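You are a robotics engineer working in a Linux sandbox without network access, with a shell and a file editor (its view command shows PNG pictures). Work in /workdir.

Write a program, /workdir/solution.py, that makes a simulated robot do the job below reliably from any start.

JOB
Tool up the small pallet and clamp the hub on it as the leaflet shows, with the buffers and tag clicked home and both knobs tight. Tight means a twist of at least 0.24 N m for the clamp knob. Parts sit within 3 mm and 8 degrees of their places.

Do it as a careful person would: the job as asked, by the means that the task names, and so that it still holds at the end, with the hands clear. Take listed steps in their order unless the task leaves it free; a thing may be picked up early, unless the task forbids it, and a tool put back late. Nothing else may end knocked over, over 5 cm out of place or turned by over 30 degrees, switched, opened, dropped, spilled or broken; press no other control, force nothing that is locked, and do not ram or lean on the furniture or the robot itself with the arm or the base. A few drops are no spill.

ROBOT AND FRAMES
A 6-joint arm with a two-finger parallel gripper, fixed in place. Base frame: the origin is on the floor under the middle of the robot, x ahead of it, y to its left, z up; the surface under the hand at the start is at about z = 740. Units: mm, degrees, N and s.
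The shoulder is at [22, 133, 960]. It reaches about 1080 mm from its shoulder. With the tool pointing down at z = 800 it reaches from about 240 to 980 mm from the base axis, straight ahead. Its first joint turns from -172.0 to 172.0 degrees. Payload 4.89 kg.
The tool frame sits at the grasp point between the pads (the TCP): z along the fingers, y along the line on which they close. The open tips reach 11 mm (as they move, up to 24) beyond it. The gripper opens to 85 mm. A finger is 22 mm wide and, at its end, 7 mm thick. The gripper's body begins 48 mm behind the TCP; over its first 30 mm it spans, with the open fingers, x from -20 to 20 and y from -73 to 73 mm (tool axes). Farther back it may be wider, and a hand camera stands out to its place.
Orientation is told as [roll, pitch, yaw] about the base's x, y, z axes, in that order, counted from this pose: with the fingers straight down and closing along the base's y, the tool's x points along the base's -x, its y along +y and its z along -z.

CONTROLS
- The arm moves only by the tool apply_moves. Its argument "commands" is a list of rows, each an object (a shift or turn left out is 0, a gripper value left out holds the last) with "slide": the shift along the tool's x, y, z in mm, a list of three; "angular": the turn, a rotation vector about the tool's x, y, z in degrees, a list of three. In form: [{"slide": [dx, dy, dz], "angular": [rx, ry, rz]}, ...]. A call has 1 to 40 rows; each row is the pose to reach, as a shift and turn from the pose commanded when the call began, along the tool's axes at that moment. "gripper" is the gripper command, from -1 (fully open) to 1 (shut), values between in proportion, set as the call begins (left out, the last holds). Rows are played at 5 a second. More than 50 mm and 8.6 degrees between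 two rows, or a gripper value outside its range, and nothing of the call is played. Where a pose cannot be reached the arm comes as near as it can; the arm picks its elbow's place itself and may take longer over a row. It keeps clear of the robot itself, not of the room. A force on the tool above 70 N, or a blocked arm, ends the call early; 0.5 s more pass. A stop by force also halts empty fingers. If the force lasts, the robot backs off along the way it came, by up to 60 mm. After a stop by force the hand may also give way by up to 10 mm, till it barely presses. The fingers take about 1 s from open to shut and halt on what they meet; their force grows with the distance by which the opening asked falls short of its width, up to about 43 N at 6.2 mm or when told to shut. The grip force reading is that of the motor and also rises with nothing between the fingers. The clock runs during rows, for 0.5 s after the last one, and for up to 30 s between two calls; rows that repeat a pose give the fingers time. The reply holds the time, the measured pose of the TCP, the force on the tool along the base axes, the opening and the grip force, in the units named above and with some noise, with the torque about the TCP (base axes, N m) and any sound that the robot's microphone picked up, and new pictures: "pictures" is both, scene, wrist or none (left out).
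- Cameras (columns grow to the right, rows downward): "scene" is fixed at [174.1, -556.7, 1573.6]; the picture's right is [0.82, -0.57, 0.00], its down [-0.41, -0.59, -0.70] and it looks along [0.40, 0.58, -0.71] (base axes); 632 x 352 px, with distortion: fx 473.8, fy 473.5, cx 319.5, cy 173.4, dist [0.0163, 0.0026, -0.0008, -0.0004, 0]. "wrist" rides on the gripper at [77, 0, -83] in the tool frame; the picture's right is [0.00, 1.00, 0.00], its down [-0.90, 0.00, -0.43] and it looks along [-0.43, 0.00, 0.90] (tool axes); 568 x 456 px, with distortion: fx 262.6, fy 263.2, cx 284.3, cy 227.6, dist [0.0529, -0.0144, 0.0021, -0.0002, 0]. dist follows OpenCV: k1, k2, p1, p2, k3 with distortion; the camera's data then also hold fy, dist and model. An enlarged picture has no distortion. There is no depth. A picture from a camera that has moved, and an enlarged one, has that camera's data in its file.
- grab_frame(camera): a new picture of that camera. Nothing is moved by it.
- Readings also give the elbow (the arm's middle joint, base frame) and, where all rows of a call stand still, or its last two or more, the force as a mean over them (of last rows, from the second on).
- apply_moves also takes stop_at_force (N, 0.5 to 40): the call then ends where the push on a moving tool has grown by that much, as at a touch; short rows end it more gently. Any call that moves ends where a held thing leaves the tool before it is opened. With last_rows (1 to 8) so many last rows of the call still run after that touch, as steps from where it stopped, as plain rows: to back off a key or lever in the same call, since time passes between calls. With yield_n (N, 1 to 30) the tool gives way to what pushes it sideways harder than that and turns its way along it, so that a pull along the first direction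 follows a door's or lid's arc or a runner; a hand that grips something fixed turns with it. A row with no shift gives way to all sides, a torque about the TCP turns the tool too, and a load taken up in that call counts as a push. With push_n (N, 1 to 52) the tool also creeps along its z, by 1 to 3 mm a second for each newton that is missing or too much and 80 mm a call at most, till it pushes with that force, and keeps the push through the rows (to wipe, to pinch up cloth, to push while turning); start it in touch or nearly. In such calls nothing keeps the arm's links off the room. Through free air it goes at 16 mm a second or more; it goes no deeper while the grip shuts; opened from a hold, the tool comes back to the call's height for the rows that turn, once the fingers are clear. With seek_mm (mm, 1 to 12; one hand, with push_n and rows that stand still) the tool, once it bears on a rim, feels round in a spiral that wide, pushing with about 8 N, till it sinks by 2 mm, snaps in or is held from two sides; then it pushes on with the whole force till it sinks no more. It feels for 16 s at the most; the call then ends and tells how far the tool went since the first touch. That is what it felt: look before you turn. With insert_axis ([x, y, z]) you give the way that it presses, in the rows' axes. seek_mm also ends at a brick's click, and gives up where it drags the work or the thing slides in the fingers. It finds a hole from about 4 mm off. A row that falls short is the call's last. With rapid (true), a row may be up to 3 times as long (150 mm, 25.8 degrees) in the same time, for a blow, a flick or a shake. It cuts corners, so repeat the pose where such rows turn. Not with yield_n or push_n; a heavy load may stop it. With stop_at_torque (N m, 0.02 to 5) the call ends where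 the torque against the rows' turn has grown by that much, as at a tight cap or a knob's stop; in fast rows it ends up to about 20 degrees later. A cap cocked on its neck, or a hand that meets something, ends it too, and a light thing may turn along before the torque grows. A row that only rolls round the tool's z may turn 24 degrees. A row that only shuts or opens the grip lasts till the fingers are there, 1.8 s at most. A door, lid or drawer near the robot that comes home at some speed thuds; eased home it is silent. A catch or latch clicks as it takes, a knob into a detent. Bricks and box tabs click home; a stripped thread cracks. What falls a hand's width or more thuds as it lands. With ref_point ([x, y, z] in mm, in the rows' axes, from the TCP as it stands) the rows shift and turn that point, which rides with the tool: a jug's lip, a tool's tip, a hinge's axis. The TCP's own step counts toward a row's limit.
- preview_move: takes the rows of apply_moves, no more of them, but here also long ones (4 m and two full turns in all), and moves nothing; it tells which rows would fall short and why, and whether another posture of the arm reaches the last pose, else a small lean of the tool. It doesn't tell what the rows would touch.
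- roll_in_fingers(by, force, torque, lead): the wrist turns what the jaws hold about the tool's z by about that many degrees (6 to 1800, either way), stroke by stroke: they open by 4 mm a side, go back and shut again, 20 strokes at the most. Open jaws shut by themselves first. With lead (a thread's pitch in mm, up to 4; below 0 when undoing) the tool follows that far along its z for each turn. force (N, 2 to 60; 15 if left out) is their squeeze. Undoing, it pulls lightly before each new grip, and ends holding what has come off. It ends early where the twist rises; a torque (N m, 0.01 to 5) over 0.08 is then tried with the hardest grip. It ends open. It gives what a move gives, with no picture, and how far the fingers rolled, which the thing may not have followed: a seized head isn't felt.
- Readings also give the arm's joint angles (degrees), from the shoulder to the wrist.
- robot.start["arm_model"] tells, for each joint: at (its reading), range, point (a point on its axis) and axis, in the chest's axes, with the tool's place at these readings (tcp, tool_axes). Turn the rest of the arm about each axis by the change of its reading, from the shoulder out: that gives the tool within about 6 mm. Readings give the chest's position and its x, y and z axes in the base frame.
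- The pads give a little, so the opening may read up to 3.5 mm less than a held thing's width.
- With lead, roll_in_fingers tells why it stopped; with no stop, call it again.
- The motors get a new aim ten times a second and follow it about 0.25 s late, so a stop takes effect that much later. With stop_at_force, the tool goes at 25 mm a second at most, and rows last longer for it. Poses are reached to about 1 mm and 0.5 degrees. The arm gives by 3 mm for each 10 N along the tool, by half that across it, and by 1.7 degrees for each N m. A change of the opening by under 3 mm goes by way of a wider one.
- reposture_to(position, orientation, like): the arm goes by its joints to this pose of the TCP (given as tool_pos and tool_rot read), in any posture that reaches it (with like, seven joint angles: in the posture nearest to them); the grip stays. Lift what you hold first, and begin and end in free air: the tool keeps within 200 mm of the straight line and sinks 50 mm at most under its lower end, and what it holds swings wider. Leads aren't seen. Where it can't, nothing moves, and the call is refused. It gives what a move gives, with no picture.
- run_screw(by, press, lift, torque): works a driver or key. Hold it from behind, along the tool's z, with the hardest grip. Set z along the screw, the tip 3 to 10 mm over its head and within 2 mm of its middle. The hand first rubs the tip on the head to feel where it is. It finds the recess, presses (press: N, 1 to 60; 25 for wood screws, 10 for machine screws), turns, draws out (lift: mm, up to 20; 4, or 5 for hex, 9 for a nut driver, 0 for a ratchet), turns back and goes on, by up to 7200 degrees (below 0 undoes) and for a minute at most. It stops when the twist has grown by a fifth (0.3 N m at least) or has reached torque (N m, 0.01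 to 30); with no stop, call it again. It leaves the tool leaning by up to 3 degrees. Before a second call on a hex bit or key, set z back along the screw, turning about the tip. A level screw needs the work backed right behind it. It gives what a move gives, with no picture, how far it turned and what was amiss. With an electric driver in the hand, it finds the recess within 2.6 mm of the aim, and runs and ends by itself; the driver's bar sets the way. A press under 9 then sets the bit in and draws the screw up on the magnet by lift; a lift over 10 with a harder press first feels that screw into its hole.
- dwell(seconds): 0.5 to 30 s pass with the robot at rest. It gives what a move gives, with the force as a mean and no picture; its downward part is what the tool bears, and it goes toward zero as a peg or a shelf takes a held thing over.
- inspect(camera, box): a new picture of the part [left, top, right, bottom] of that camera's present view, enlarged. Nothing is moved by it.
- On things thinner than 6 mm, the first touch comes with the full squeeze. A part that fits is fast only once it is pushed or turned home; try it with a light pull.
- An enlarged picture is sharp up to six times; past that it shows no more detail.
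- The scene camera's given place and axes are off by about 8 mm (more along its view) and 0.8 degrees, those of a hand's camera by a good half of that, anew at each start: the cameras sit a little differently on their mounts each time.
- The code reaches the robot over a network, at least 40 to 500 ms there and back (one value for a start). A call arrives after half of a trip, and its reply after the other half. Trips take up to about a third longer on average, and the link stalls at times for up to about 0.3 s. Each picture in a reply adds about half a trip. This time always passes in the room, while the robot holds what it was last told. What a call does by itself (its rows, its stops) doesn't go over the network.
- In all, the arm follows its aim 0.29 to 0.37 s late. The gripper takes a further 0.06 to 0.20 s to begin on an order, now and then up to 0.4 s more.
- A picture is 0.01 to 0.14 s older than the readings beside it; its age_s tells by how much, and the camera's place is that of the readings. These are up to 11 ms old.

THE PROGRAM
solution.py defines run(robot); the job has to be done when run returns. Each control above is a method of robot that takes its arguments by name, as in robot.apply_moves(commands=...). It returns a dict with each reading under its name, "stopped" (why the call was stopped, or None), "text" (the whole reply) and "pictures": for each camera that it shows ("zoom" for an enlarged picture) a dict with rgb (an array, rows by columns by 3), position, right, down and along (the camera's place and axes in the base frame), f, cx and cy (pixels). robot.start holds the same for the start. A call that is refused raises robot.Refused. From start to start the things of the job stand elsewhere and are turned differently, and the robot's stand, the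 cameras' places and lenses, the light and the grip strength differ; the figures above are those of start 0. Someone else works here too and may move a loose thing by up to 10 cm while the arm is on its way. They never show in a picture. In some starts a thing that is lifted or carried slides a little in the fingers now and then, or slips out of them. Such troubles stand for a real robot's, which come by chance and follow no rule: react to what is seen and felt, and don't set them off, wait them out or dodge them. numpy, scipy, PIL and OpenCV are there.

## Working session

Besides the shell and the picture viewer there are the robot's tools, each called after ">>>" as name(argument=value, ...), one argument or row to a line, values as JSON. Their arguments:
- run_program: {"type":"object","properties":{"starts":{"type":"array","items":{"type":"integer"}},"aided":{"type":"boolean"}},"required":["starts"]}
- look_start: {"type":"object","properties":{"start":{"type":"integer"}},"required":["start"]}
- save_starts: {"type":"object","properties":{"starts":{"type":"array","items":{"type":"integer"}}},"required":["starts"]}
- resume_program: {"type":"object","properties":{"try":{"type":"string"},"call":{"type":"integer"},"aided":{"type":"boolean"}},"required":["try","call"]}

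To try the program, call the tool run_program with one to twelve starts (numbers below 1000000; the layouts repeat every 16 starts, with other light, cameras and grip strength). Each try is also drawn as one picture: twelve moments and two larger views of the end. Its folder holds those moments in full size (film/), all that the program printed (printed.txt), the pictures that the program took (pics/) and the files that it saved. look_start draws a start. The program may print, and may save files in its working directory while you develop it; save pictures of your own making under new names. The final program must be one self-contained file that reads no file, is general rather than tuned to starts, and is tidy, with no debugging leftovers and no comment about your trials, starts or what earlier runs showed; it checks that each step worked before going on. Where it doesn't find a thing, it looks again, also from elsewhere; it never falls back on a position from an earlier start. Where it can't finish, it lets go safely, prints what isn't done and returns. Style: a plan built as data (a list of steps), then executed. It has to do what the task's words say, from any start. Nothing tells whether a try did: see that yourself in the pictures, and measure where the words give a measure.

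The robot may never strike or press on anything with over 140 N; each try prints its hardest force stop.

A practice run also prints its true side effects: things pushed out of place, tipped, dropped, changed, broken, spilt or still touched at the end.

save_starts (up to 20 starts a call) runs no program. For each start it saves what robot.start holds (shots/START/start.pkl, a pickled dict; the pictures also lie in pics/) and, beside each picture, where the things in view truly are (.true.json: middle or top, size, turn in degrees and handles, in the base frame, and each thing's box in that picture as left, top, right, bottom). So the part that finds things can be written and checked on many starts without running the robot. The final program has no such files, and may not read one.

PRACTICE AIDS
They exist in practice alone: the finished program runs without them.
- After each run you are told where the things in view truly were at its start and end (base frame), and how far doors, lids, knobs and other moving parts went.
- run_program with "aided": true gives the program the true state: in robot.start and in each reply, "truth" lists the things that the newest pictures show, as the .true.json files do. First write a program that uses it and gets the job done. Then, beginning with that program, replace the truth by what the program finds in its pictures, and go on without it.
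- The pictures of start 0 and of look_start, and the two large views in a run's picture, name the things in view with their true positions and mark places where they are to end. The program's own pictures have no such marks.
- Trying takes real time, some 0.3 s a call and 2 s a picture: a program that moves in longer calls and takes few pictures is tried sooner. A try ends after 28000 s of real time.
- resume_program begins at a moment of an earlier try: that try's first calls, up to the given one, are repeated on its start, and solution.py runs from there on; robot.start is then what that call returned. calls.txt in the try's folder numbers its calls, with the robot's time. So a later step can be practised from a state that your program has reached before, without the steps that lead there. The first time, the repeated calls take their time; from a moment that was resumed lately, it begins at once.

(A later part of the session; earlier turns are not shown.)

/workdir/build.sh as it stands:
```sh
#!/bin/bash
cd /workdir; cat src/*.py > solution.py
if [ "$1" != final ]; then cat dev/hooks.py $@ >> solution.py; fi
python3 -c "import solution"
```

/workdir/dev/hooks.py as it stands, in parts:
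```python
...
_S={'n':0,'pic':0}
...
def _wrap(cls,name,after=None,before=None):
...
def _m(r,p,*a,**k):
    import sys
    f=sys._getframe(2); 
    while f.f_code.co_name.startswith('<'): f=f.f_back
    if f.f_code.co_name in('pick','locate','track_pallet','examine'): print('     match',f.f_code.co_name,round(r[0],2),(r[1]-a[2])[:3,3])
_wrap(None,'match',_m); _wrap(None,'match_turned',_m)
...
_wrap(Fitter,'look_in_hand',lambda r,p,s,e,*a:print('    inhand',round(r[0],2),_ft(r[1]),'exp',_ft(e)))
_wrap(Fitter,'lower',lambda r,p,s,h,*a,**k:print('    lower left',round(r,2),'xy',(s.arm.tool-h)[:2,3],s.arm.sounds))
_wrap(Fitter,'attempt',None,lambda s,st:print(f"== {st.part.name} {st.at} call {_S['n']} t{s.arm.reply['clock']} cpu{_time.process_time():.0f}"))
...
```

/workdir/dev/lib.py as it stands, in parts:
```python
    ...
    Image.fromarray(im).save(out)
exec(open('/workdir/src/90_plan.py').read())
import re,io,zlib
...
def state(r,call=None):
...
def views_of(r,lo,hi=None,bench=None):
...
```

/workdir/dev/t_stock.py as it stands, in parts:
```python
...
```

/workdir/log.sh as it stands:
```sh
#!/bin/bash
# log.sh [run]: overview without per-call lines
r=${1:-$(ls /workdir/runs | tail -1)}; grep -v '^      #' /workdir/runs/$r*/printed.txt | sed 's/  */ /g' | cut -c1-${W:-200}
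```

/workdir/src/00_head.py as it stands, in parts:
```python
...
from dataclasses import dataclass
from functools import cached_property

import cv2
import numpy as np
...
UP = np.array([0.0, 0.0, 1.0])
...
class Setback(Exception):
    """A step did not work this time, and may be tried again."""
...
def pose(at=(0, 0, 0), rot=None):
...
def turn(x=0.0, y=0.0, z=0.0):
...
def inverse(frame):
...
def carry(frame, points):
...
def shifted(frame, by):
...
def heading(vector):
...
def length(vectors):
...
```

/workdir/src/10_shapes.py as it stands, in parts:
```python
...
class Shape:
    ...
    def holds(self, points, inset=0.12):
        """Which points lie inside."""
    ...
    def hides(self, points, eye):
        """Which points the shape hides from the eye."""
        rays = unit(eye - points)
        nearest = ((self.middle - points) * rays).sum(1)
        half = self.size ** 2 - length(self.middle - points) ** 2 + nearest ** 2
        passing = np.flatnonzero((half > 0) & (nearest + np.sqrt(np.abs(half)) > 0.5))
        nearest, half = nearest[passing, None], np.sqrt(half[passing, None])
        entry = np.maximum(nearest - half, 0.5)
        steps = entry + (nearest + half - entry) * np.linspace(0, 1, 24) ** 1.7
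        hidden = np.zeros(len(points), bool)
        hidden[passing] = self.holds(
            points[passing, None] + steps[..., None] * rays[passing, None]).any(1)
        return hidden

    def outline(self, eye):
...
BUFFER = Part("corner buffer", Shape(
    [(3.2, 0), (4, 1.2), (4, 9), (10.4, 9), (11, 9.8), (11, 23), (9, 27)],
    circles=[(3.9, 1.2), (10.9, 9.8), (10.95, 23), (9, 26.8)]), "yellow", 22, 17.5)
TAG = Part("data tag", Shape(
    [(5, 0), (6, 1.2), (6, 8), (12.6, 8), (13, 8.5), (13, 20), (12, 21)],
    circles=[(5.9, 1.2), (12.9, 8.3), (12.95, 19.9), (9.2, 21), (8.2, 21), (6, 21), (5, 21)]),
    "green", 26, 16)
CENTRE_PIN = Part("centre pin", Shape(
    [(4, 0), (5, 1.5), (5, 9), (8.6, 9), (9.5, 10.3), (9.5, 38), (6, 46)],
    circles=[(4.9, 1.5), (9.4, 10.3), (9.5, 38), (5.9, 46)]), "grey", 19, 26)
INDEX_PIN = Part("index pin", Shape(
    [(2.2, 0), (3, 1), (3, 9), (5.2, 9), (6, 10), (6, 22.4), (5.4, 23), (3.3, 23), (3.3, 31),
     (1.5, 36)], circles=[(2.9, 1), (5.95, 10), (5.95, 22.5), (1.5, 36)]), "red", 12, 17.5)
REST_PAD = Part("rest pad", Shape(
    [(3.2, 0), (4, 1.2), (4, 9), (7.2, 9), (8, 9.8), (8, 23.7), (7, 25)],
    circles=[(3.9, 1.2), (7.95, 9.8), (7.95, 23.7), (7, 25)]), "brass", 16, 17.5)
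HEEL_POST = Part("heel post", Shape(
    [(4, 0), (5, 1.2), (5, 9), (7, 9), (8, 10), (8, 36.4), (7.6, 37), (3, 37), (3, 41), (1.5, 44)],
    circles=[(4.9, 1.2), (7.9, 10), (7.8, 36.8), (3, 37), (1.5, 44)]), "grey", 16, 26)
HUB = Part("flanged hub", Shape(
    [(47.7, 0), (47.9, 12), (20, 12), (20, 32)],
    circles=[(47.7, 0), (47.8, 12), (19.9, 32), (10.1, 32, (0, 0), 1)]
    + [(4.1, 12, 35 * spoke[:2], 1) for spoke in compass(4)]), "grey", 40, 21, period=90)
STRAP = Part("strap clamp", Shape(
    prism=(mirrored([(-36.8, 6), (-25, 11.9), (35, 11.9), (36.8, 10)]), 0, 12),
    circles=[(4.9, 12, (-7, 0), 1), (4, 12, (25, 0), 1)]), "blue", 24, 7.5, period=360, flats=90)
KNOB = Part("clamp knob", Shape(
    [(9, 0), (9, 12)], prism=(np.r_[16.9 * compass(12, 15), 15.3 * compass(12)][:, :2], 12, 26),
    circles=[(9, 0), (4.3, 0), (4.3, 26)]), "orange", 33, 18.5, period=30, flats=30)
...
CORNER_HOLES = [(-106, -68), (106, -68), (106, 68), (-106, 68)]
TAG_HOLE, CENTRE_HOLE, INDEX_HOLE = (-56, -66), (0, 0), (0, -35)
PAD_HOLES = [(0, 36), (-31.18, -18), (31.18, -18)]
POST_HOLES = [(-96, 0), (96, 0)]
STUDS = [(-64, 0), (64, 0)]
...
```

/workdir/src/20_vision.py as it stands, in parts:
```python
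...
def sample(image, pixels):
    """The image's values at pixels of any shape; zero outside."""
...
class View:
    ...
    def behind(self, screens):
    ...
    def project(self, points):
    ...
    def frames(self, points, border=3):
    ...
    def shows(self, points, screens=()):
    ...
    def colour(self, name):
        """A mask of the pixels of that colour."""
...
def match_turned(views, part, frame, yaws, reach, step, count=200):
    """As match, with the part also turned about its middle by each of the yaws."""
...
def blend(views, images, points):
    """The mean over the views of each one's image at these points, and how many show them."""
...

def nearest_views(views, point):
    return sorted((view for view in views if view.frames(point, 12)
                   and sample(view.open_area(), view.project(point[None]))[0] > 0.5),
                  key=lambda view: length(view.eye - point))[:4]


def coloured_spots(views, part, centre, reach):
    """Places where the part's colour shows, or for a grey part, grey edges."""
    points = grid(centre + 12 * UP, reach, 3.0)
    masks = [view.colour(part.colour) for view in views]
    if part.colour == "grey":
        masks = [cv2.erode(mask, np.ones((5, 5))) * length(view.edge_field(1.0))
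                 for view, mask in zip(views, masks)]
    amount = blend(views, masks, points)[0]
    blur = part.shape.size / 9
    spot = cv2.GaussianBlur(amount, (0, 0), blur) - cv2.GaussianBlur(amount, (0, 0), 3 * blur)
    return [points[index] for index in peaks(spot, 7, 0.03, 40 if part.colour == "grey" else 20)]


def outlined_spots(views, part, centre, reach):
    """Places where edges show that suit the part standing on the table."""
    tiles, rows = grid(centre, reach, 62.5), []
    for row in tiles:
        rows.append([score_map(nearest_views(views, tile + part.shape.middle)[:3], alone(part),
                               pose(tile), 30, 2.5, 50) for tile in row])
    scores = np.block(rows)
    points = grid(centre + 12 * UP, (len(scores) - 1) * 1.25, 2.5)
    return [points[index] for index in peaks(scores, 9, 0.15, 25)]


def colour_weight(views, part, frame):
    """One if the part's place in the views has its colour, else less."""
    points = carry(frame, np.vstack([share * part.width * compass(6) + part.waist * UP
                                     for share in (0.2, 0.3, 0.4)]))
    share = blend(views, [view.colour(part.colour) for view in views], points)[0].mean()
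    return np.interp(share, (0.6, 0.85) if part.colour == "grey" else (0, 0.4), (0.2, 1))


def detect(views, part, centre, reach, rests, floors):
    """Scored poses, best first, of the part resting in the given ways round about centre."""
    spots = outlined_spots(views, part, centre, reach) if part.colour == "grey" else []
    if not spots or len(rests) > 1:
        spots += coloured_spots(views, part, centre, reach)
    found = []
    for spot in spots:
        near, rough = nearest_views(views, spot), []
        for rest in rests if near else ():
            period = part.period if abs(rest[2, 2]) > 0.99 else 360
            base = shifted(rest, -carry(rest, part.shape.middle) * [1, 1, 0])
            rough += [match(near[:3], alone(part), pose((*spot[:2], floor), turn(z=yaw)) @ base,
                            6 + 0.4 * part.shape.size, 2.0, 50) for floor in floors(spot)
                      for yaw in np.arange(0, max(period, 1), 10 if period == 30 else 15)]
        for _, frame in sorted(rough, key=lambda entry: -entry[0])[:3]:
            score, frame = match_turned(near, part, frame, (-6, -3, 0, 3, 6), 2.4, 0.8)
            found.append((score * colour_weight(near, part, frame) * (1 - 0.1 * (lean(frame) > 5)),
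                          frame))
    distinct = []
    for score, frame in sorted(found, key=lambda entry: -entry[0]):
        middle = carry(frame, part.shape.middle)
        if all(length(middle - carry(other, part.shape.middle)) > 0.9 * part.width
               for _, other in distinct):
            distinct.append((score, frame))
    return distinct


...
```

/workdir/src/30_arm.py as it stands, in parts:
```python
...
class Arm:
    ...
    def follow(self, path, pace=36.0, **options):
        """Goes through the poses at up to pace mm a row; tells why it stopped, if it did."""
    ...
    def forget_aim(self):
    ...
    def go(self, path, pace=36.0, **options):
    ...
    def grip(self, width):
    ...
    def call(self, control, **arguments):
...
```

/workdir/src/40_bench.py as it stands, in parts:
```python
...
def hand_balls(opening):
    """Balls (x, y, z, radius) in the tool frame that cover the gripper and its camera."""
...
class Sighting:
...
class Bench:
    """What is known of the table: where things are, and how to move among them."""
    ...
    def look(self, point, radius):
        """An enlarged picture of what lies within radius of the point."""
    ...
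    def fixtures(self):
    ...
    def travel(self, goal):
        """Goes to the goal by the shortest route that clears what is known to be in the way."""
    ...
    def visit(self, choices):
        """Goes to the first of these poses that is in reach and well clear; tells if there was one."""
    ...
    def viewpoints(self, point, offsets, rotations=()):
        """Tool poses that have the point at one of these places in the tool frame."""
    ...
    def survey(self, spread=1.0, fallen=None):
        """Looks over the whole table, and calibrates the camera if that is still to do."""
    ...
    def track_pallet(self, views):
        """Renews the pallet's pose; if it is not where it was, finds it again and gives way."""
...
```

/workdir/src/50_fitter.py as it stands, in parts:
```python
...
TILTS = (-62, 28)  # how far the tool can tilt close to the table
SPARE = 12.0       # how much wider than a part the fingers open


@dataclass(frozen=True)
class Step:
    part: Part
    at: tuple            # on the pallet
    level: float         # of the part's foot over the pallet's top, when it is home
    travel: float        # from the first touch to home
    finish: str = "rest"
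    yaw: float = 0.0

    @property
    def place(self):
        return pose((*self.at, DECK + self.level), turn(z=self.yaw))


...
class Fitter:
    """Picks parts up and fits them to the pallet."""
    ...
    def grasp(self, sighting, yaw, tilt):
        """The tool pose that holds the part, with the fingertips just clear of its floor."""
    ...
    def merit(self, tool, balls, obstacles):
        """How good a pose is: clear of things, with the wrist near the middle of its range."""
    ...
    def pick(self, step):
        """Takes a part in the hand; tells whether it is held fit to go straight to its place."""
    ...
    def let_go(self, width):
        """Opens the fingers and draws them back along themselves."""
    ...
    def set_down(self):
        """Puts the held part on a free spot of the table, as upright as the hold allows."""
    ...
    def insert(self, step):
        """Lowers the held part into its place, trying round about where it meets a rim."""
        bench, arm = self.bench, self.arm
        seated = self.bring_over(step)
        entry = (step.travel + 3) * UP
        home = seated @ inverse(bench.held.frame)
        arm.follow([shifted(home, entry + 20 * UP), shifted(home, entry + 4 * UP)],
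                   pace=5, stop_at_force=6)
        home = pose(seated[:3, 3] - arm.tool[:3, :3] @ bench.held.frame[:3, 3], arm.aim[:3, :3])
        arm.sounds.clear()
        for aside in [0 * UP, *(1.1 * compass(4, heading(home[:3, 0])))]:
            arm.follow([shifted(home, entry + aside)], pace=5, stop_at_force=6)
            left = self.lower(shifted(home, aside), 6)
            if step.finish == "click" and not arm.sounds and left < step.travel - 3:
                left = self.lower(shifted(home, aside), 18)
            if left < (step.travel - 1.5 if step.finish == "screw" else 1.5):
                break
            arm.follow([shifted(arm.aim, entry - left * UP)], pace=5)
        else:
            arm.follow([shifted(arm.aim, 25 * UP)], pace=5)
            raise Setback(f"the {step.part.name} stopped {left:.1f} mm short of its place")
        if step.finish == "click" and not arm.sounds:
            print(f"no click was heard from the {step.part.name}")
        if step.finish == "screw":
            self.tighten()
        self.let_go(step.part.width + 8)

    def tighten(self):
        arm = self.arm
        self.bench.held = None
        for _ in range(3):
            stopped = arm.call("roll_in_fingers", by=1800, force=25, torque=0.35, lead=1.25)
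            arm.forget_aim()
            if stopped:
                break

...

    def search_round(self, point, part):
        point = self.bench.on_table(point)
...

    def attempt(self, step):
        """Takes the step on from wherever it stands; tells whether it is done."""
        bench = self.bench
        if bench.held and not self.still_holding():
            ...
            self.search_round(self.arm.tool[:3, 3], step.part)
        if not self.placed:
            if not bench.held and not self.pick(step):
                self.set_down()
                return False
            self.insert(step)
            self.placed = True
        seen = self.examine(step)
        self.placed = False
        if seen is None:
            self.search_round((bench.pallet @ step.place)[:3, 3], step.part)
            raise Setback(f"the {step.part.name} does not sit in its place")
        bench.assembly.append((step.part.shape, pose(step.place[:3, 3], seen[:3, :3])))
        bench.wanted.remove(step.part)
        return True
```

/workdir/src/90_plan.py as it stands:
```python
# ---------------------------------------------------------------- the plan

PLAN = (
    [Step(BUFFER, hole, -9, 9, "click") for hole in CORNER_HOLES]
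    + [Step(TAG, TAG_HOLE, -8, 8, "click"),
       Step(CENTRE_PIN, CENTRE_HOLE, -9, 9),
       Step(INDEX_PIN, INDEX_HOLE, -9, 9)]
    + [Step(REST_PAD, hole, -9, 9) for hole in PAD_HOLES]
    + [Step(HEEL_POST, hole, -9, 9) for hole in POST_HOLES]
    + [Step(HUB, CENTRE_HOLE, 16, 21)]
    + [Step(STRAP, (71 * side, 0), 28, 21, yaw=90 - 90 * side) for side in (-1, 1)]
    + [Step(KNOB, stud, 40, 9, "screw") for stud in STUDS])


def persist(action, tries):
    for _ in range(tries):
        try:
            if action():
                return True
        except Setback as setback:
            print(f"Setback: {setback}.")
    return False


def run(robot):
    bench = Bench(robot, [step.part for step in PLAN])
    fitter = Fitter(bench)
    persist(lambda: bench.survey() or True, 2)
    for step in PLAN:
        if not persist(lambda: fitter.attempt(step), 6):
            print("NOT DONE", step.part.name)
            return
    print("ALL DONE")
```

```bash
cd /workdir && W=900 ./log.sh | grep -v 'track_pallet' | head -30
```

```text
 pallet [658.2 48.5 741.5] lean0.0 yaw-90.1
 match examine 0.7 [-0.5 0.5 0. ]
RAMP 1 [(-0.6, 0.12), (-1.7, 0.24), (-2.7, 0.24), (-3.7, 0.29), (-4.6, 0.28), (-5.7, 0.27), (-6.6, 0.23), (-7.6, 0.36), (-8.5, 0.29), (-9.6, 0.37), (-10.6, 0.29), (-11.6, 0.34), (-12.5, 0.27), (-13.4, 0.4), (-14.4, 0.47), (-15.3, 0.27), (-16.3, 0.42), (-17.3, 0.35), (-18.5, 0.21), (-19.4, 0.52), (-20.3, 0.42), (-21.2, 0.36), (-22.3, 0.36), (-23.2, 0.48), (-24.4, 0.44), (-25.2, 0.42), (-26.5, 0.32), (-27.5, 0.27), (-28.3, 0.44), (-29.4, 0.45), (-30.2, 0.39), (-31.0, 0.42), (-32.4, 0.45), (-33.3, 0.38), (-34.1, 0.46), (-35.6, 0.33), (-36.3, 0.43), (-37.2, 0.43), (-38.3, 0.43), (-39.3, 0.39)] []
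 pallet [657.6 48.2 741.1] lean0.0 yaw-90.0
 match examine 0.69 [ 0. -0. 0.]
RAMP -1 [(0.7, -0.25), (1.4, -0.25), (2.5, -0.29), (3.5, -0.26), (4.5, -0.33), (5.5, -0.38), (6.5, -0.38), (7.3, -0.34), (8.3, -0.29), (9.3, -0.31), (10.4, -0.24), (11.5, -0.28), (12.6, -0.2), (13.5, -0.36), (14.6, -0.31), (15.6, -0.31), (16.4, -0.28), (17.6, -0.25), (18.5, -0.27), (19.6, -0.23), (20.6, -0.25), (21.6, -0.26), (22.6, -0.27), (23.5, -0.23), (24.6, -0.27), (25.5, -0.27), (26.8, -0.2), (27.5, -0.2), (28.7, -0.24), (29.4, -0.19), (30.7, -0.18), (31.4, -0.19), (32.6, -0.23), (33.7, -0.2), (34.4, -0.19), (35.6, -0.2), (36.8, -0.18), (37.5, -0.18), (38.8, -0.12), (39.6, -0.15)] []



 calls 674 pics 2 cpu 2 real 289
```

```bash
cd /workdir && python3 - <<'EOF'
p='/workdir/src/50_fitter.py'; s=open(p).read()
s=s.replace('''SPARE = 12.0       # how much wider than a part the fingers open
''','''SPARE = 12.0       # how much wider than a part the fingers open
PITCH = 1.25       # of the studs
SNUG, TIGHT = 0.3, 0.4  # the twists in N m to which a knob is run down, and then tightened
''')
s=s.replace('''class Step:
    part: Part
''','''class Step:
    action: str          # "set", "click", "screw" or "tighten"
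    part: Part
''').replace('''    finish: str = "rest"
''','').replace("step.finish","step.action")
a=s.index("    def tighten("); b=s.index("    def search_round")
s=s[:a]+'''    def run_down(self):
        """Turns the knob between the fingers until it is snug."""
        self.bench.held = None
        for _ in range(5):
            stopped = self.arm.call("roll_in_fingers", by=1800, force=25, torque=SNUG, lead=PITCH)
            self.arm.forget_aim()
            if stopped:
                break

    def tighten(self, step):
        """Turns a seated knob on by small steps, until the twist that it takes is enough."""
        bench, arm = self.bench, self.arm
        bench.assembly = [(shape, place) for shape, place in bench.assembly
                          if length((place - step.place)[:3, 3]) > 1]
        seen = self.examine(step)
        if seen is None:
            raise Setback("the clamp knob is not on its stud")
        knob = Sighting(KNOB, bench.pallet @ seen, 1.0)
        balls, obstacles = hand_balls(KNOB.width + SPARE), bench.obstacles()
        tool = max((self.grasp(knob, heading(knob.frame[:3, 0]) + yaw, 0) for yaw in range(0, 360, 30)),
                   key=lambda tool: min(self.merit(tool @ pose(rot=turn(z=roll)), balls, obstacles)
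                                        for roll in range(0, 121, 20)))
        arm.grip(KNOB.width + SPARE)
        bench.travel(shifted(tool, 40 * UP))
        arm.go([tool], pace=5, stop_at_force=8)
        arm.grip(0)
        twists = [0.0] * 6
        while np.mean(twists[-6:]) < TIGHT and len(twists) < 46 and arm.opening > 25:
            arm.call("apply_moves", commands=[{"angular": [0, 0, 1.5]}, {"angular": [0, 0, 3]}])
            twists.append(arm.reply["moment"][2])
        arm.forget_aim()
        self.let_go(KNOB.width + SPARE)
        if np.mean(twists[-6:]) < TIGHT:
            raise Setback("the clamp knob is not tight yet")

    def examine(self, step):
        """The pose on the pallet in which the part is seen at or over its place, or None."""
        bench, part = self.bench, step.part
        middle = carry(bench.pallet @ step.place, part.shape.middle)
        if not bench.visit(bench.viewpoints(middle, [(-20, 0, 105), (-30, 0, 150)],
                                            [self.arm.aim[:3, :3]])):
            raise Setback("the pallet cannot be reached")
        self.arm.grip(85)
        view = bench.look(middle, 80 + part.shape.size / 2)
        bench.track_pallet([view.behind([(part.shape, bench.pallet @ step.place)])])
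        view = view.behind(bench.fixtures())
        yaws = np.arange(0, 30, 3) if part is KNOB else [0]
        score, frame = max((match_turned([view], part, shifted(bench.pallet @ step.place, rise * UP),
                                         yaws, 0.5, 0.5) for rise in range(-1, int(step.travel) + 2)),
                           key=lambda entry: entry[0] - 0.015 * entry[1][2, 3])
        return inverse(bench.pallet) @ frame if score * colour_weight([view], part, frame) > 0.35 else None

'''+s[b:]
s=s.replace("            self.tighten()\n","            self.run_down()\n")
s=s.replace('''        if not self.placed:
            if not bench.held and not self.pick(step):
                self.set_down()
                return False
            self.insert(step)
            self.placed = True
        seen = self.examine(step)
        self.placed = False
        if seen is None:
''','''        if not self.placed:
            if step.action == "tighten":
                self.tighten(step)
            elif bench.held or self.pick(step):
                self.insert(step)
            else:
                self.set_down()
                return False
            self.placed = True
        seen = self.examine(step)
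        self.placed = False
        if seen is None or (seen - step.place)[2, 3] > 2.5:
''')
open(p,'w').write(s)
open('/workdir/src/90_plan.py','w').write('''# ---------------------------------------------------------------- the plan

PLAN = (
    [Step("click", BUFFER, hole, -9, 9) for hole in CORNER_HOLES]
    + [Step("click", TAG, TAG_HOLE, -8, 8),
       Step("set", INDEX_PIN, INDEX_HOLE, -9, 9),
       Step("set", CENTRE_PIN, CENTRE_HOLE, -9, 9)]
    + [Step("set", REST_PAD, hole, -9, 9) for hole in PAD_HOLES]
    + [Step("set", HEEL_POST, hole, -9, 9) for hole in POST_HOLES]
    + [Step("set", HUB, CENTRE_HOLE, 16, 21)]
    + [Step("set", STRAP, (71 * side, 0), 28, 21, yaw=90 - 90 * side) for side in (-1, 1)]
    + [Step("screw", KNOB, stud, 40, 9) for stud in STUDS]
    + [Step("tighten", KNOB, stud, 40, 9) for stud in STUDS])


def persist(action, tries):
    for _ in range(tries):
        try:
            if action():
                return True
        except Setback as setback:
            print(f"Setback: {setback}.")
    return False


def run(robot):
    bench = Bench(robot, [step.part for step in PLAN if step.action != "tighten"])
    fitter = Fitter(bench)
    persist(lambda: bench.survey() or True, 2)
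    for step in PLAN:
        if not persist(lambda: fitter.attempt(step), 7):
            print("NOT DONE", step.part.name)
            return
    print("ALL DONE")
''')
s=open(p).read()
s=s.replace("        bench.wanted.remove(step.part)\n","        if step.action != \"tighten\":\n            bench.wanted.remove(step.part)\n")
open(p,'w').write(s)
p='/workdir/dev/hooks.py'; s=open(p).read()
s=s.replace(",'track_pallet','examine')",",'track_pallet')")
s=s.replace("_wrap(Fitter,'lower'","""def _mt(r,p,*a,**k): _S.setdefault('mt',[]).append(round(float(r[0]),2))
_wrap(None,'match_turned',_mt)
_wrap(Fitter,'examine',lambda r,p,s,st:print('    examine',None if r is None else (r-st.place)[:3,3],_S['mt'][:12]),lambda *a:_S.update(mt=[]))
_wrap(Fitter,'lower'""")
open(p,'w').write(s)
EOF
./build.sh; ls pics | head -30
```

```text
all_scene.png
m.png
m1.png
z.png
```

>>> run_program(
  starts=[1,2,4,6],
)

```text
start 1: the program ran to its end; ended at 340 s after 228 calls; force stops 0; side effects: pt buffer3 is still touched; picture: runs/014_start1/film.png
truly, at the start (base frame, mm): small pallet middle [665.0, 149.0, 773.0], turned -87.0 degrees; rest pad middle [526.0, 219.0, 752.0], turned 92.0 degrees; rest pad middle [551.0, 527.0, 752.0], turned 24.0 degrees; rest pad middle [637.0, 306.0, 752.0], turned -122.0 degrees; centre pin middle [826.0, 536.0, 763.0], turned -83.0 degrees; index pin middle [663.0, 570.0, 758.0], turned 149.0 degrees; heel post middle [532.0, 88.0, 762.0], turned -58.0 degrees; strap clamp middle [422.0, 427.0, 746.0], turned -16.0 degrees; heel post middle [792.0, -243.0, 762.0], turned 93.0 degrees; strap clamp middle [465.0, -137.0, 746.0], turned -151.0 degrees; flanged hub middle [766.0, 398.0, 756.0], turned -87.0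 degrees; corner buffer middle [633.0, -323.0, 753.0], turned -101.0 degrees; corner buffer middle [505.0, 31.0, 753.0], turned 19.0 degrees; corner buffer middle [565.0, -221.0, 753.0], turned 87.0 degrees; corner buffer middle [812.0, -126.0, 753.0], turned -118.0 degrees; data tag middle [746.0, -31.0, 750.0], turned -22.0 degrees
truly, at the end (base frame, mm): small pallet middle [665.0, 149.0, 773.0], turned -87.0 degrees; rest pad middle [526.0, 219.0, 752.0], turned 92.0 degrees; rest pad middle [551.0, 527.0, 752.0], turned 24.0 degrees; rest pad middle [637.0, 306.0, 752.0], turned -122.0 degrees; centre pin middle [826.0, 536.0, 763.0], turned -83.0 degrees; index pin middle [663.0, 570.0, 758.0], turned 149.0 degrees; heel post middle [532.0, 88.0, 762.0], turned -58.0 degrees; strap clamp middle [422.0, 427.0, 746.0], turned -16.0 degrees; strap clamp middle [465.0, -137.0, 746.0], turned -151.0 degrees; flanged hub middle [766.0, 398.0, 756.0], turned -87.0 degrees; corner buffer middle [633.0, -323.0, 753.0], turned -101.0 degrees; corner buffer middle [505.0, 31.0, 753.0], turned 19.0 degrees; corner buffer middle [589.0, 251.0, 814.0], turned 125.0 degrees; corner buffer middle [592.0, 252.0, 760.0], turned 14.0 degrees; data tag middle [746.0, -31.0, 750.0], turned -22.0 degrees; clamp knob middle [473.0, 180.0, 753.0], turned 21.0 degrees
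                                                                                                                                                                                                                                                                                                                                                                                                                                                                                                                                                                                                                                                                                                                                                                                                                                                                                                                                                                                                                                                                                                                                                                                                                                                                                                                                                                                                                                                                                                                                                                                                                                                                                                                                                                                                                                                                                                                                                                                                                                                                                                                                                                                                                                                                                                                                                                                                                                                                                                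                                                                  calls 228 pics 66 cpu 42 real 325

start 2: the program ran to its end; ended at 372 s after 228 calls; force stops 0; side effects: pt buffer3 is still touched; picture: runs/014_start2/film.png
truly, at the start (base frame, mm): small pallet middle [478.0, 186.0, 773.0], turned 171.0 degrees; rest pad middle [559.0, 358.0, 752.0], turned 102.0 degrees; rest pad middle [480.0, 327.0, 752.0], turned 134.0 degrees; rest pad middle [784.0, 300.0, 752.0], turned 11.0 degrees; centre pin middle [543.0, 614.0, 763.0], turned -44.0 degrees; index pin middle [648.0, 654.0, 758.0], turned -110.0 degrees; heel post middle [766.0, 206.0, 762.0], turned -16.0 degrees; strap clamp middle [503.0, 531.0, 746.0], turned -51.0 degrees; heel post middle [481.0, 16.0, 762.0], turned 174.0 degrees; strap clamp middle [683.0, 246.0, 746.0], turned 14.0 degrees; flanged hub middle [781.0, 536.0, 756.0], turned -91.0 degrees; corner buffer middle [763.0, 158.0, 753.0], turned 84.0 degrees; corner buffer middle [571.0, -52.0, 753.0], turned -81.0 degrees; corner buffer middle [600.0, -196.0, 753.0], turned 50.0 degrees; corner buffer middle [768.0, 60.0, 753.0], turned -3.0 degrees; data tag middle [704.0, 73.0, 750.0], turned -92.0 degrees
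truly, at the end (base frame, mm): small pallet middle [478.0, 186.0, 773.0], turned 171.0 degrees; rest pad middle [559.0, 358.0, 752.0], turned 102.0 degrees; rest pad middle [480.0, 327.0, 752.0], turned 134.0 degrees; rest pad middle [784.0, 300.0, 752.0], turned 11.0 degrees; centre pin middle [543.0, 614.0, 763.0], turned -44.0 degrees; index pin middle [648.0, 654.0, 758.0], turned -110.0 degrees; strap clamp middle [503.0, 531.0, 746.0], turned -51.0 degrees; flanged hub middle [781.0, 536.0, 756.0], turned -91.0 degrees; corner buffer middle [763.0, 158.0, 753.0], turned 84.0 degrees; corner buffer middle [591.0, 236.0, 812.0], turned 110.0 degrees; corner buffer middle [593.0, 236.0, 760.0], turned 28.0 degrees; data tag middle [704.0, 73.0, 750.0], turned -92.0 degrees; clamp knob middle [710.0, 317.0, 753.0], turned -7.0 degrees; clamp knob middle [636.0, 365.0, 753.0], turned 158.0 degrees; buffer board middle [650.0, -40.0, 749.0], turned -90.0 degrees; pallet leaflet middle [917.0, 258.0, 873.0], turned -93.0 degrees
                                                                                                                                                                                                                                                                                                                                                                                                                                                                                                                                                                                                                                                                                                                                                                                                                                                                                                                                                                                                                                                                                                                                                                                                                                                                                                                                                                                                       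                                                                                                                                                                                                                                                                                                                                                                                                                                                                                                                                                                                                                                                                                                                                                                                                                                                                                                                                                                                                                                                                                                                                                           calls 228 pics 66 cpu 43 real 346

start 4: the program ran to its end; ended at 356 s after 228 calls; force stops 0; side effects: pt buffer2 is still touched; picture: runs/014_start4/film.png
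truly, at the start (base frame, mm): small pallet middle [559.0, 252.0, 773.0], turned -80.0 degrees; rest pad middle [547.0, 636.0, 752.0], turned 120.0 degrees; rest pad middle [638.0, 438.0, 752.0], turned -11.0 degrees; rest pad middle [535.0, 580.0, 752.0], turned -170.0 degrees; centre pin middle [686.0, 669.0, 763.0], turned -42.0 degrees; index pin middle [707.0, 279.0, 758.0], turned -110.0 degrees; heel post middle [708.0, 224.0, 762.0], turned 36.0 degrees; strap clamp middle [534.0, 470.0, 746.0], turned -15.0 degrees; heel post middle [811.0, -77.0, 762.0], turned 12.0 degrees; strap clamp middle [524.0, -105.0, 746.0], turned 12.0 degrees; flanged hub middle [764.0, 585.0, 756.0], turned -89.0 degrees; corner buffer middle [809.0, -27.0, 753.0], turned -6.0 degrees; corner buffer middle [774.0, 74.0, 753.0], turned -35.0 degrees; corner buffer middle [710.0, 143.0, 753.0], turned 101.0 degrees; corner buffer middle [462.0, 68.0, 753.0], turned -98.0 degrees; data tag middle [608.0, -192.0, 750.0], turned -151.0 degrees
truly, at the end (base frame, mm): small pallet middle [558.0, 252.0, 773.0], turned -80.0 degrees; rest pad middle [547.0, 636.0, 752.0], turned 120.0 degrees; rest pad middle [638.0, 438.0, 752.0], turned -11.0 degrees; rest pad middle [535.0, 580.0, 752.0], turned -170.0 degrees; centre pin middle [686.0, 669.0, 763.0], turned -42.0 degrees; index pin middle [707.0, 279.0, 758.0], turned -110.0 degrees; heel post middle [708.0, 224.0, 762.0], turned 36.0 degrees; strap clamp middle [534.0, 470.0, 746.0], turned -15.0 degrees; heel post middle [811.0, -77.0, 762.0], turned 12.0 degrees; flanged hub middle [764.0, 585.0, 756.0], turned -89.0 degrees; corner buffer middle [473.0, 345.0, 760.0], turned 134.0 degrees; corner buffer middle [480.0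, 349.0, 806.0], turned -3.0 degrees; corner buffer middle [710.0, 143.0, 753.0], turned 101.0 degrees; data tag middle [608.0, -192.0, 750.0], turned -151.0 degrees; clamp knob middle [766.0, 246.0, 753.0], turned 134.0 degrees; clamp knob middle [781.0, 141.0, 753.0], turned 125.0 degrees
                                                                                                                                                                                                                                                                                                                                                                                                                                                                                                                                                                                                                                                                                                                                                                                                                                                                                                                                                                                                                                                                                                                                                                                                                                                                                                                                                                                                                                                                                                                                                                                                                                                                                                                                                                                                                                                                                                                                                                                                                                                                                                                                                                                            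                                                                                                                                                                                                                                                                                                                                                                      calls 228 pics 66 cpu 41 real 352

start 6: the program ran to its end; ended at 370 s after 230 calls; force stops 0; side effects: pt buffer1 is still touched; picture: runs/014_start6/film.png
truly, at the start (base frame, mm): small pallet middle [656.0, 210.0, 773.0], turned -3.0 degrees; rest pad middle [502.0, 339.0, 752.0], turned -139.0 degrees; rest pad middle [832.0, 310.0, 752.0], turned 0.0 degrees; rest pad middle [746.0, 384.0, 752.0], turned 175.0 degrees; centre pin middle [919.0, 448.0, 763.0], turned -27.0 degrees; index pin middle [602.0, 381.0, 758.0], turned -166.0 degrees; heel post middle [520.0, -59.0, 762.0], turned 13.0 degrees; strap clamp middle [833.0, 627.0, 746.0], turned -152.0 degrees; heel post middle [745.0, -206.0, 762.0], turned -95.0 degrees; strap clamp middle [487.0, 48.0, 746.0], turned 44.0 degrees; flanged hub middle [825.0, 495.0, 756.0], turned -99.0 degrees; corner buffer middle [829.0, -18.0, 753.0], turned 32.0 degrees; corner buffer middle [645.0, -200.0, 753.0], turned 88.0 degrees; corner buffer middle [826.0, 157.0, 753.0], turned -156.0 degrees; corner buffer middle [563.0, -39.0, 753.0], turned -119.0 degrees; data tag middle [605.0, 36.0, 750.0], turned -142.0 degrees
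truly, at the end (base frame, mm): small pallet middle [656.0, 210.0, 773.0], turned -3.0 degrees; rest pad middle [502.0, 339.0, 752.0], turned -139.0 degrees; rest pad middle [832.0, 310.0, 752.0], turned 0.0 degrees; rest pad middle [746.0, 384.0, 752.0], turned 175.0 degrees; centre pin middle [919.0, 448.0, 763.0], turned -27.0 degrees; index pin middle [602.0, 381.0, 758.0], turned -166.0 degrees; strap clamp middle [833.0, 627.0, 746.0], turned -152.0 degrees; heel post middle [745.0, -206.0, 762.0], turned -95.0 degrees; strap clamp middle [487.0, 48.0, 746.0], turned 44.0 degrees; flanged hub middle [825.0, 495.0, 756.0], turned -99.0 degrees; corner buffer middle [546.0, 148.0, 810.0], turned 119.0 degrees; corner buffer middle [645.0, -200.0, 753.0], turned 88.0 degrees; corner buffer middle [826.0, 157.0, 753.0], turned -156.0 degrees; corner buffer middle [547.0, 148.0, 760.0], turned 164.0 degrees; data tag middle [605.0, 36.0, 750.0], turned -142.0 degrees; clamp knob middle [823.0, 371.0, 753.0], turned -36.0 degrees
                                                                                                                                                                                                                                                                                                                                                                                                                                                                                                                                                                                                                                                                                                                                                                                                                                                                                                                                                                                                                                                                                                                                                                                                                                                                                                                                                                                                      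                                                                                                                                                                                                                                                                                                                                                                                                                                                                                                                                                                                                                                                                                                                                                                                                                                                                                                                                                                                                                                                                                                                                                            calls 230 pics 66 cpu 42 real 350
```

```bash
cd /workdir; cat > brief.sh <<'EOF'
#!/bin/bash
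# brief.sh N: setbacks etc. of the last N runs
cd /workdir; for r in $(ls runs | tail -${1:-1}); do echo "### $r"; awk '/^==/{h=$0} /Setback|CRASH|Error|DONE|no click|set_down|calls [0-9]/{if(h!=""){print h; h=""}; print}' runs/$r/printed.txt | sed 's/  */ /g; s/ t[0-9.]* cpu[0-9]*//' | cut -c1-170; done
EOF
chmod +x brief.sh; ./brief.sh 4
```

```text
### 014_start1
== corner buffer (-106, -68) call 52
Setback: the corner buffer does not sit in its place.
== corner buffer (-106, -68) call 86
Setback: the corner buffer stopped 10.0 mm short of its place.
== corner buffer (-106, -68) call 118
Setback: the corner buffer stopped 9.3 mm short of its place.
== corner buffer (-106, -68) call 140
Setback: the corner buffer stopped 9.6 mm short of its place.
== corner buffer (-106, -68) call 162
Setback: the corner buffer stopped 9.8 mm short of its place.
== corner buffer (-106, -68) call 184
Setback: the corner buffer stopped 9.6 mm short of its place.
== corner buffer (-106, -68) call 206
Setback: the corner buffer stopped 9.3 mm short of its place.
NOT DONE corner buffer
 calls 228 pics 66 cpu 42 real 325
### 014_start2
== corner buffer (-106, -68) call 52
Setback: the corner buffer does not sit in its place.
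== corner buffer (-106, -68) call 86
Setback: the corner buffer stopped 9.4 mm short of its place.
== corner buffer (-106, -68) call 118
Setback: the corner buffer stopped 9.9 mm short of its place.
== corner buffer (-106, -68) call 140
Setback: the corner buffer stopped 12.0 mm short of its place.
== corner buffer (-106, -68) call 162
Setback: the corner buffer stopped 11.9 mm short of its place.
== corner buffer (-106, -68) call 184
Setback: the corner buffer stopped 11.5 mm short of its place.
== corner buffer (-106, -68) call 206
Setback: the corner buffer stopped 12.0 mm short of its place.
NOT DONE corner buffer
 calls 228 pics 66 cpu 43 real 346
### 014_start4
== corner buffer (-106, -68) call 52
Setback: the corner buffer does not sit in its place.
== corner buffer (-106, -68) call 86
Setback: the corner buffer stopped 15.3 mm short of its place.
== corner buffer (-106, -68) call 118
Setback: the corner buffer stopped 16.1 mm short of its place.
== corner buffer (-106, -68) call 140
Setback: the corner buffer stopped 16.3 mm short of its place.
== corner buffer (-106, -68) call 162
Setback: the corner buffer stopped 16.3 mm short of its place.
== corner buffer (-106, -68) call 184
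Setback: the corner buffer stopped 16.4 mm short of its place.
== corner buffer (-106, -68) call 206
Setback: the corner buffer stopped 16.2 mm short of its place.
NOT DONE corner buffer
 calls 228 pics 66 cpu 41 real 352
### 014_start6
== corner buffer (-106, -68) call 52
Setback: the corner buffer does not sit in its place.
== corner buffer (-106, -68) call 86
Setback: the corner buffer stopped 11.4 mm short of its place.
== corner buffer (-106, -68) call 118
Setback: the corner buffer stopped 11.3 mm short of its place.
== corner buffer (-106, -68) call 141
Setback: the corner buffer stopped 11.5 mm short of its place.
== corner buffer (-106, -68) call 163
Setback: the corner buffer stopped 11.7 mm short of its place.
== corner buffer (-106, -68) call 185
Setback: the corner buffer stopped 14.5 mm short of its place.
== corner buffer (-106, -68) call 207
Setback: the corner buffer stopped 13.6 mm short of its place.
NOT DONE corner buffer
 calls 230 pics 66 cpu 42 real 350
```

```bash
cd /workdir && grep -h 'examine\|calib' runs/014*/printed.txt | cut -c1-200; for r in 1 2 4 6; do grep -m1 ' stock' runs/014_start$r/printed.txt | sed 's/\[[^]]*\]//g; s/  */ /g'; grep -m2 'lower' runs/014_start$r/printed.txt; done
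```

```text
  calib [ 2.31 -6.5   8.27 -0.62 -0.42  0.13 -0.11] [665.  149.1 740.3] lean0.1 yaw-87.1 0.092
    examine None [0.66, 0.66, 0.64, 0.64, 0.59, 0.48, 0.4, 0.38, 0.37, 0.34, 0.29, 0.24]
  calib [ 5.15  0.37  5.24 -0.15 -0.16 -0.23  0.1 ] [478.  185.6 740.8] lean0.1 yaw170.8 0.194
    examine None [0.71, 0.69, 0.64, 0.64, 0.59, 0.49, 0.45, 0.43, 0.4, 0.36, 0.31, 0.27]
  calib [-1.98 -2.13  6.62  0.15  0.28  0.16 -0.15] [558.1 251.9 741.5] lean0.1 yaw-80.0 0.179
    examine None [0.66, 0.66, 0.65, 0.65, 0.61, 0.53, 0.44, 0.41, 0.39, 0.36, 0.32, 0.28]
  calib [-1.77 -1.07 -4.97 -0.43 -0.16 -0.06 -0.45] [656.9 209.5 740.1] lean0.1 yaw-3.1 0.15
    examine None [0.65, 0.65, 0.64, 0.64, 0.58, 0.54, 0.49, 0.45, 0.41, 0.37, 0.32, 0.26]
 stock strap clamp 0.90 ; flanged hub 0.87 ; strap clamp 0.86 ; data tag 0.86 ; corner buffer 0.83 ; corner buffer 0.82 ; clamp knob 0.81 ; clamp knob 0.79 ; corner buffer 0.79 ; rest pad 0.78 ; rest pad 0.77 ; corner buffer 0.77 ; rest pad 0.72 ; index pin 0.60 ; heel post 0.57 ; heel post 0.52 ; centre pin 0.43 
    lower left -0.41 xy [-0.29  0.37] ['snap']
    lower left 26.48 xy [ 0.21 -0.27] []
 stock data tag 0.89 ; strap clamp 0.89 ; flanged hub 0.89 ; strap clamp 0.88 ; clamp knob 0.83 ; corner buffer 0.82 ; corner buffer 0.81 ; corner buffer 0.81 ; clamp knob 0.78 ; rest pad 0.78 ; rest pad 0.77 ; corner buffer 0.77 ; rest pad 0.76 ; index pin 0.59 ; centre pin 0.55 ; heel post 0.53 ; heel post 0.25 
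    lower left -0.19 xy [0.19 0.05] ['snap']
    lower left 26.59 xy [0.16 0.53] []
 stock strap clamp 0.90 ; data tag 0.89 ; strap clamp 0.88 ; clamp knob 0.84 ; flanged hub 0.84 ; corner buffer 0.83 ; clamp knob 0.83 ; corner buffer 0.80 ; corner buffer 0.79 ; corner buffer 0.78 ; rest pad 0.77 ; rest pad 0.77 ; rest pad 0.77 ; index pin 0.67 ; centre pin 0.55 ; heel post 0.53 ; heel post 0.48 
    lower left 0.03 xy [ 0.35 -0.07] ['snap']
    lower left 26.27 xy [-0.12  0.19] []
 stock strap clamp 0.87 ; strap clamp 0.86 ; flanged hub 0.86 ; data tag 0.86 ; corner buffer 0.83 ; corner buffer 0.82 ; corner buffer 0.82 ; corner buffer 0.80 ; rest pad 0.80 ; rest pad 0.77 ; clamp knob 0.76 ; clamp knob 0.76 ; rest pad 0.71 ; index pin 0.50 ; heel post 0.43 ; heel post 0.42 ; centre pin 0.38 
    lower left -1.08 xy [-1.37 -0.34] ['snap']
    lower left 26.9 xy [0.28 0.26] []
```

```bash
cd /workdir && python3 - <<'EOF'
p='/workdir/src/20_vision.py'; s=open(p).read()
a=s.index("def nearest_views("); b=s.index("def coloured_spots(")
s=s[:a]+'''def nearest_views(views, point, most):
    views = sorted((view for view in views if view.frames(point, 12)),
                   key=lambda view: length(view.eye - point))
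    return list(islice((view for view in views if view.shows(point[None])), most))


'''+s[b:]
s=s.replace("nearest_views(views, tile + part.shape.middle)[:3]","nearest_views(views, tile + part.shape.middle, 3)").replace("nearest_views(views, spot), []","nearest_views(views, spot, 4), []")
s=s.replace('''    share = blend(views, [view.colour(part.colour) for view in views], points)[0].mean()
''','''    shown = np.concatenate([sample(view.colour(part.colour), view.project(points))[view.shows(points)]
                            for view in views])
    share = shown.sum() / max(len(shown), 1)
''')
s=s.replace('''        passing = np.flatnonzero((half > 0) & (nearest + np.sqrt(np.abs(half)) > 0.5))
        nearest, half = nearest[passing, None], np.sqrt(half[passing, None])
        entry = np.maximum(nearest - half, 0.5)
        steps = entry + (nearest + half - entry) * np.linspace(0, 1, 24) ** 1.7
        hidden = np.zeros(len(points), bool)
        hidden[passing] = self.holds(
            points[passing, None] + steps[..., None] * rays[passing, None]).any(1)
        return hidden
''','''        hidden = (half > 0) & (nearest + np.sqrt(np.abs(half)) > 0.5)
        if hidden.any():
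            nearest, half = nearest[hidden, None], np.sqrt(half[hidden, None])
            entry = np.maximum(nearest - half, 0.5)
            steps = entry + (nearest + half - entry) * np.linspace(0, 1, 24) ** 1.7
            hidden[hidden] = self.holds(
                points[hidden, None] + steps[..., None] * rays[hidden, None]).any(1)
        return hidden
''')
open(p,'w').write(s)
p='/workdir/src/00_head.py'; s=open(p).read()
s=s.replace("from functools import cached_property\n","from functools import cached_property\nfrom itertools import islice\n")
open(p,'w').write(s)
p='/workdir/src/50_fitter.py'; s=open(p).read()
s=s.replace('''        arm.follow([shifted(home, entry + 20 * UP), shifted(home, entry + 4 * UP)],
                   pace=5, stop_at_force=6)
''','''        if arm.follow([shifted(home, entry + 20 * UP), shifted(home, entry + 4 * UP)],
                      pace=5, stop_at_force=6):
            arm.follow([shifted(arm.aim, 25 * UP)], pace=5)
            raise Setback(f"the {step.part.name} met something over its place")
''')
open(p,'w').write(s)
EOF
python3 - <<'EOF'
exec(open('/workdir/dev/lib.py').read())
for r in ('014_start1','014_start2'):
    b=state(r,86).bench; v=views_of(r,70,77)[-1].behind(b.fixtures())
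    print(colour_weight([v],BUFFER,b.pallet@PLAN[0].place))
EOF
python3 dev/t_stock.py 014_start2 | grep 'pin\|post'; python3 dev/t_stock.py 014_start6 | grep 'pin\|post'; ./build.sh
```

```text
1.0
1.0
centre pin 4.2s ['0.55 OK', '0.35 heel post', '0.34 [ 470. -504.]', '0.31 [974. 445.]']
index pin 0.5s ['0.59 OK', '0.12 [637. 366.]', '0.12 [710. 318.]']
heel post 3.3s ['0.53 OK', '0.28 centre pin', '0.25 [ 469. -486.]', '0.25 [ 928. -515.]', '0.24 [ 451. -489.]']
centre pin 4.4s ['0.38 OK', '0.34 flanged hub', '0.32 [1010. -497.]', '0.31 [429. 899.]']
index pin 0.5s ['0.50 OK', '0.06 [823. 372.]', '0.06 [725.  31.]']
heel post 3.4s ['0.43 OK', '0.42 OK', '0.31 [1014. -503.]', '0.28 [1133.  251.]', '0.27 [429. 898.]']
```

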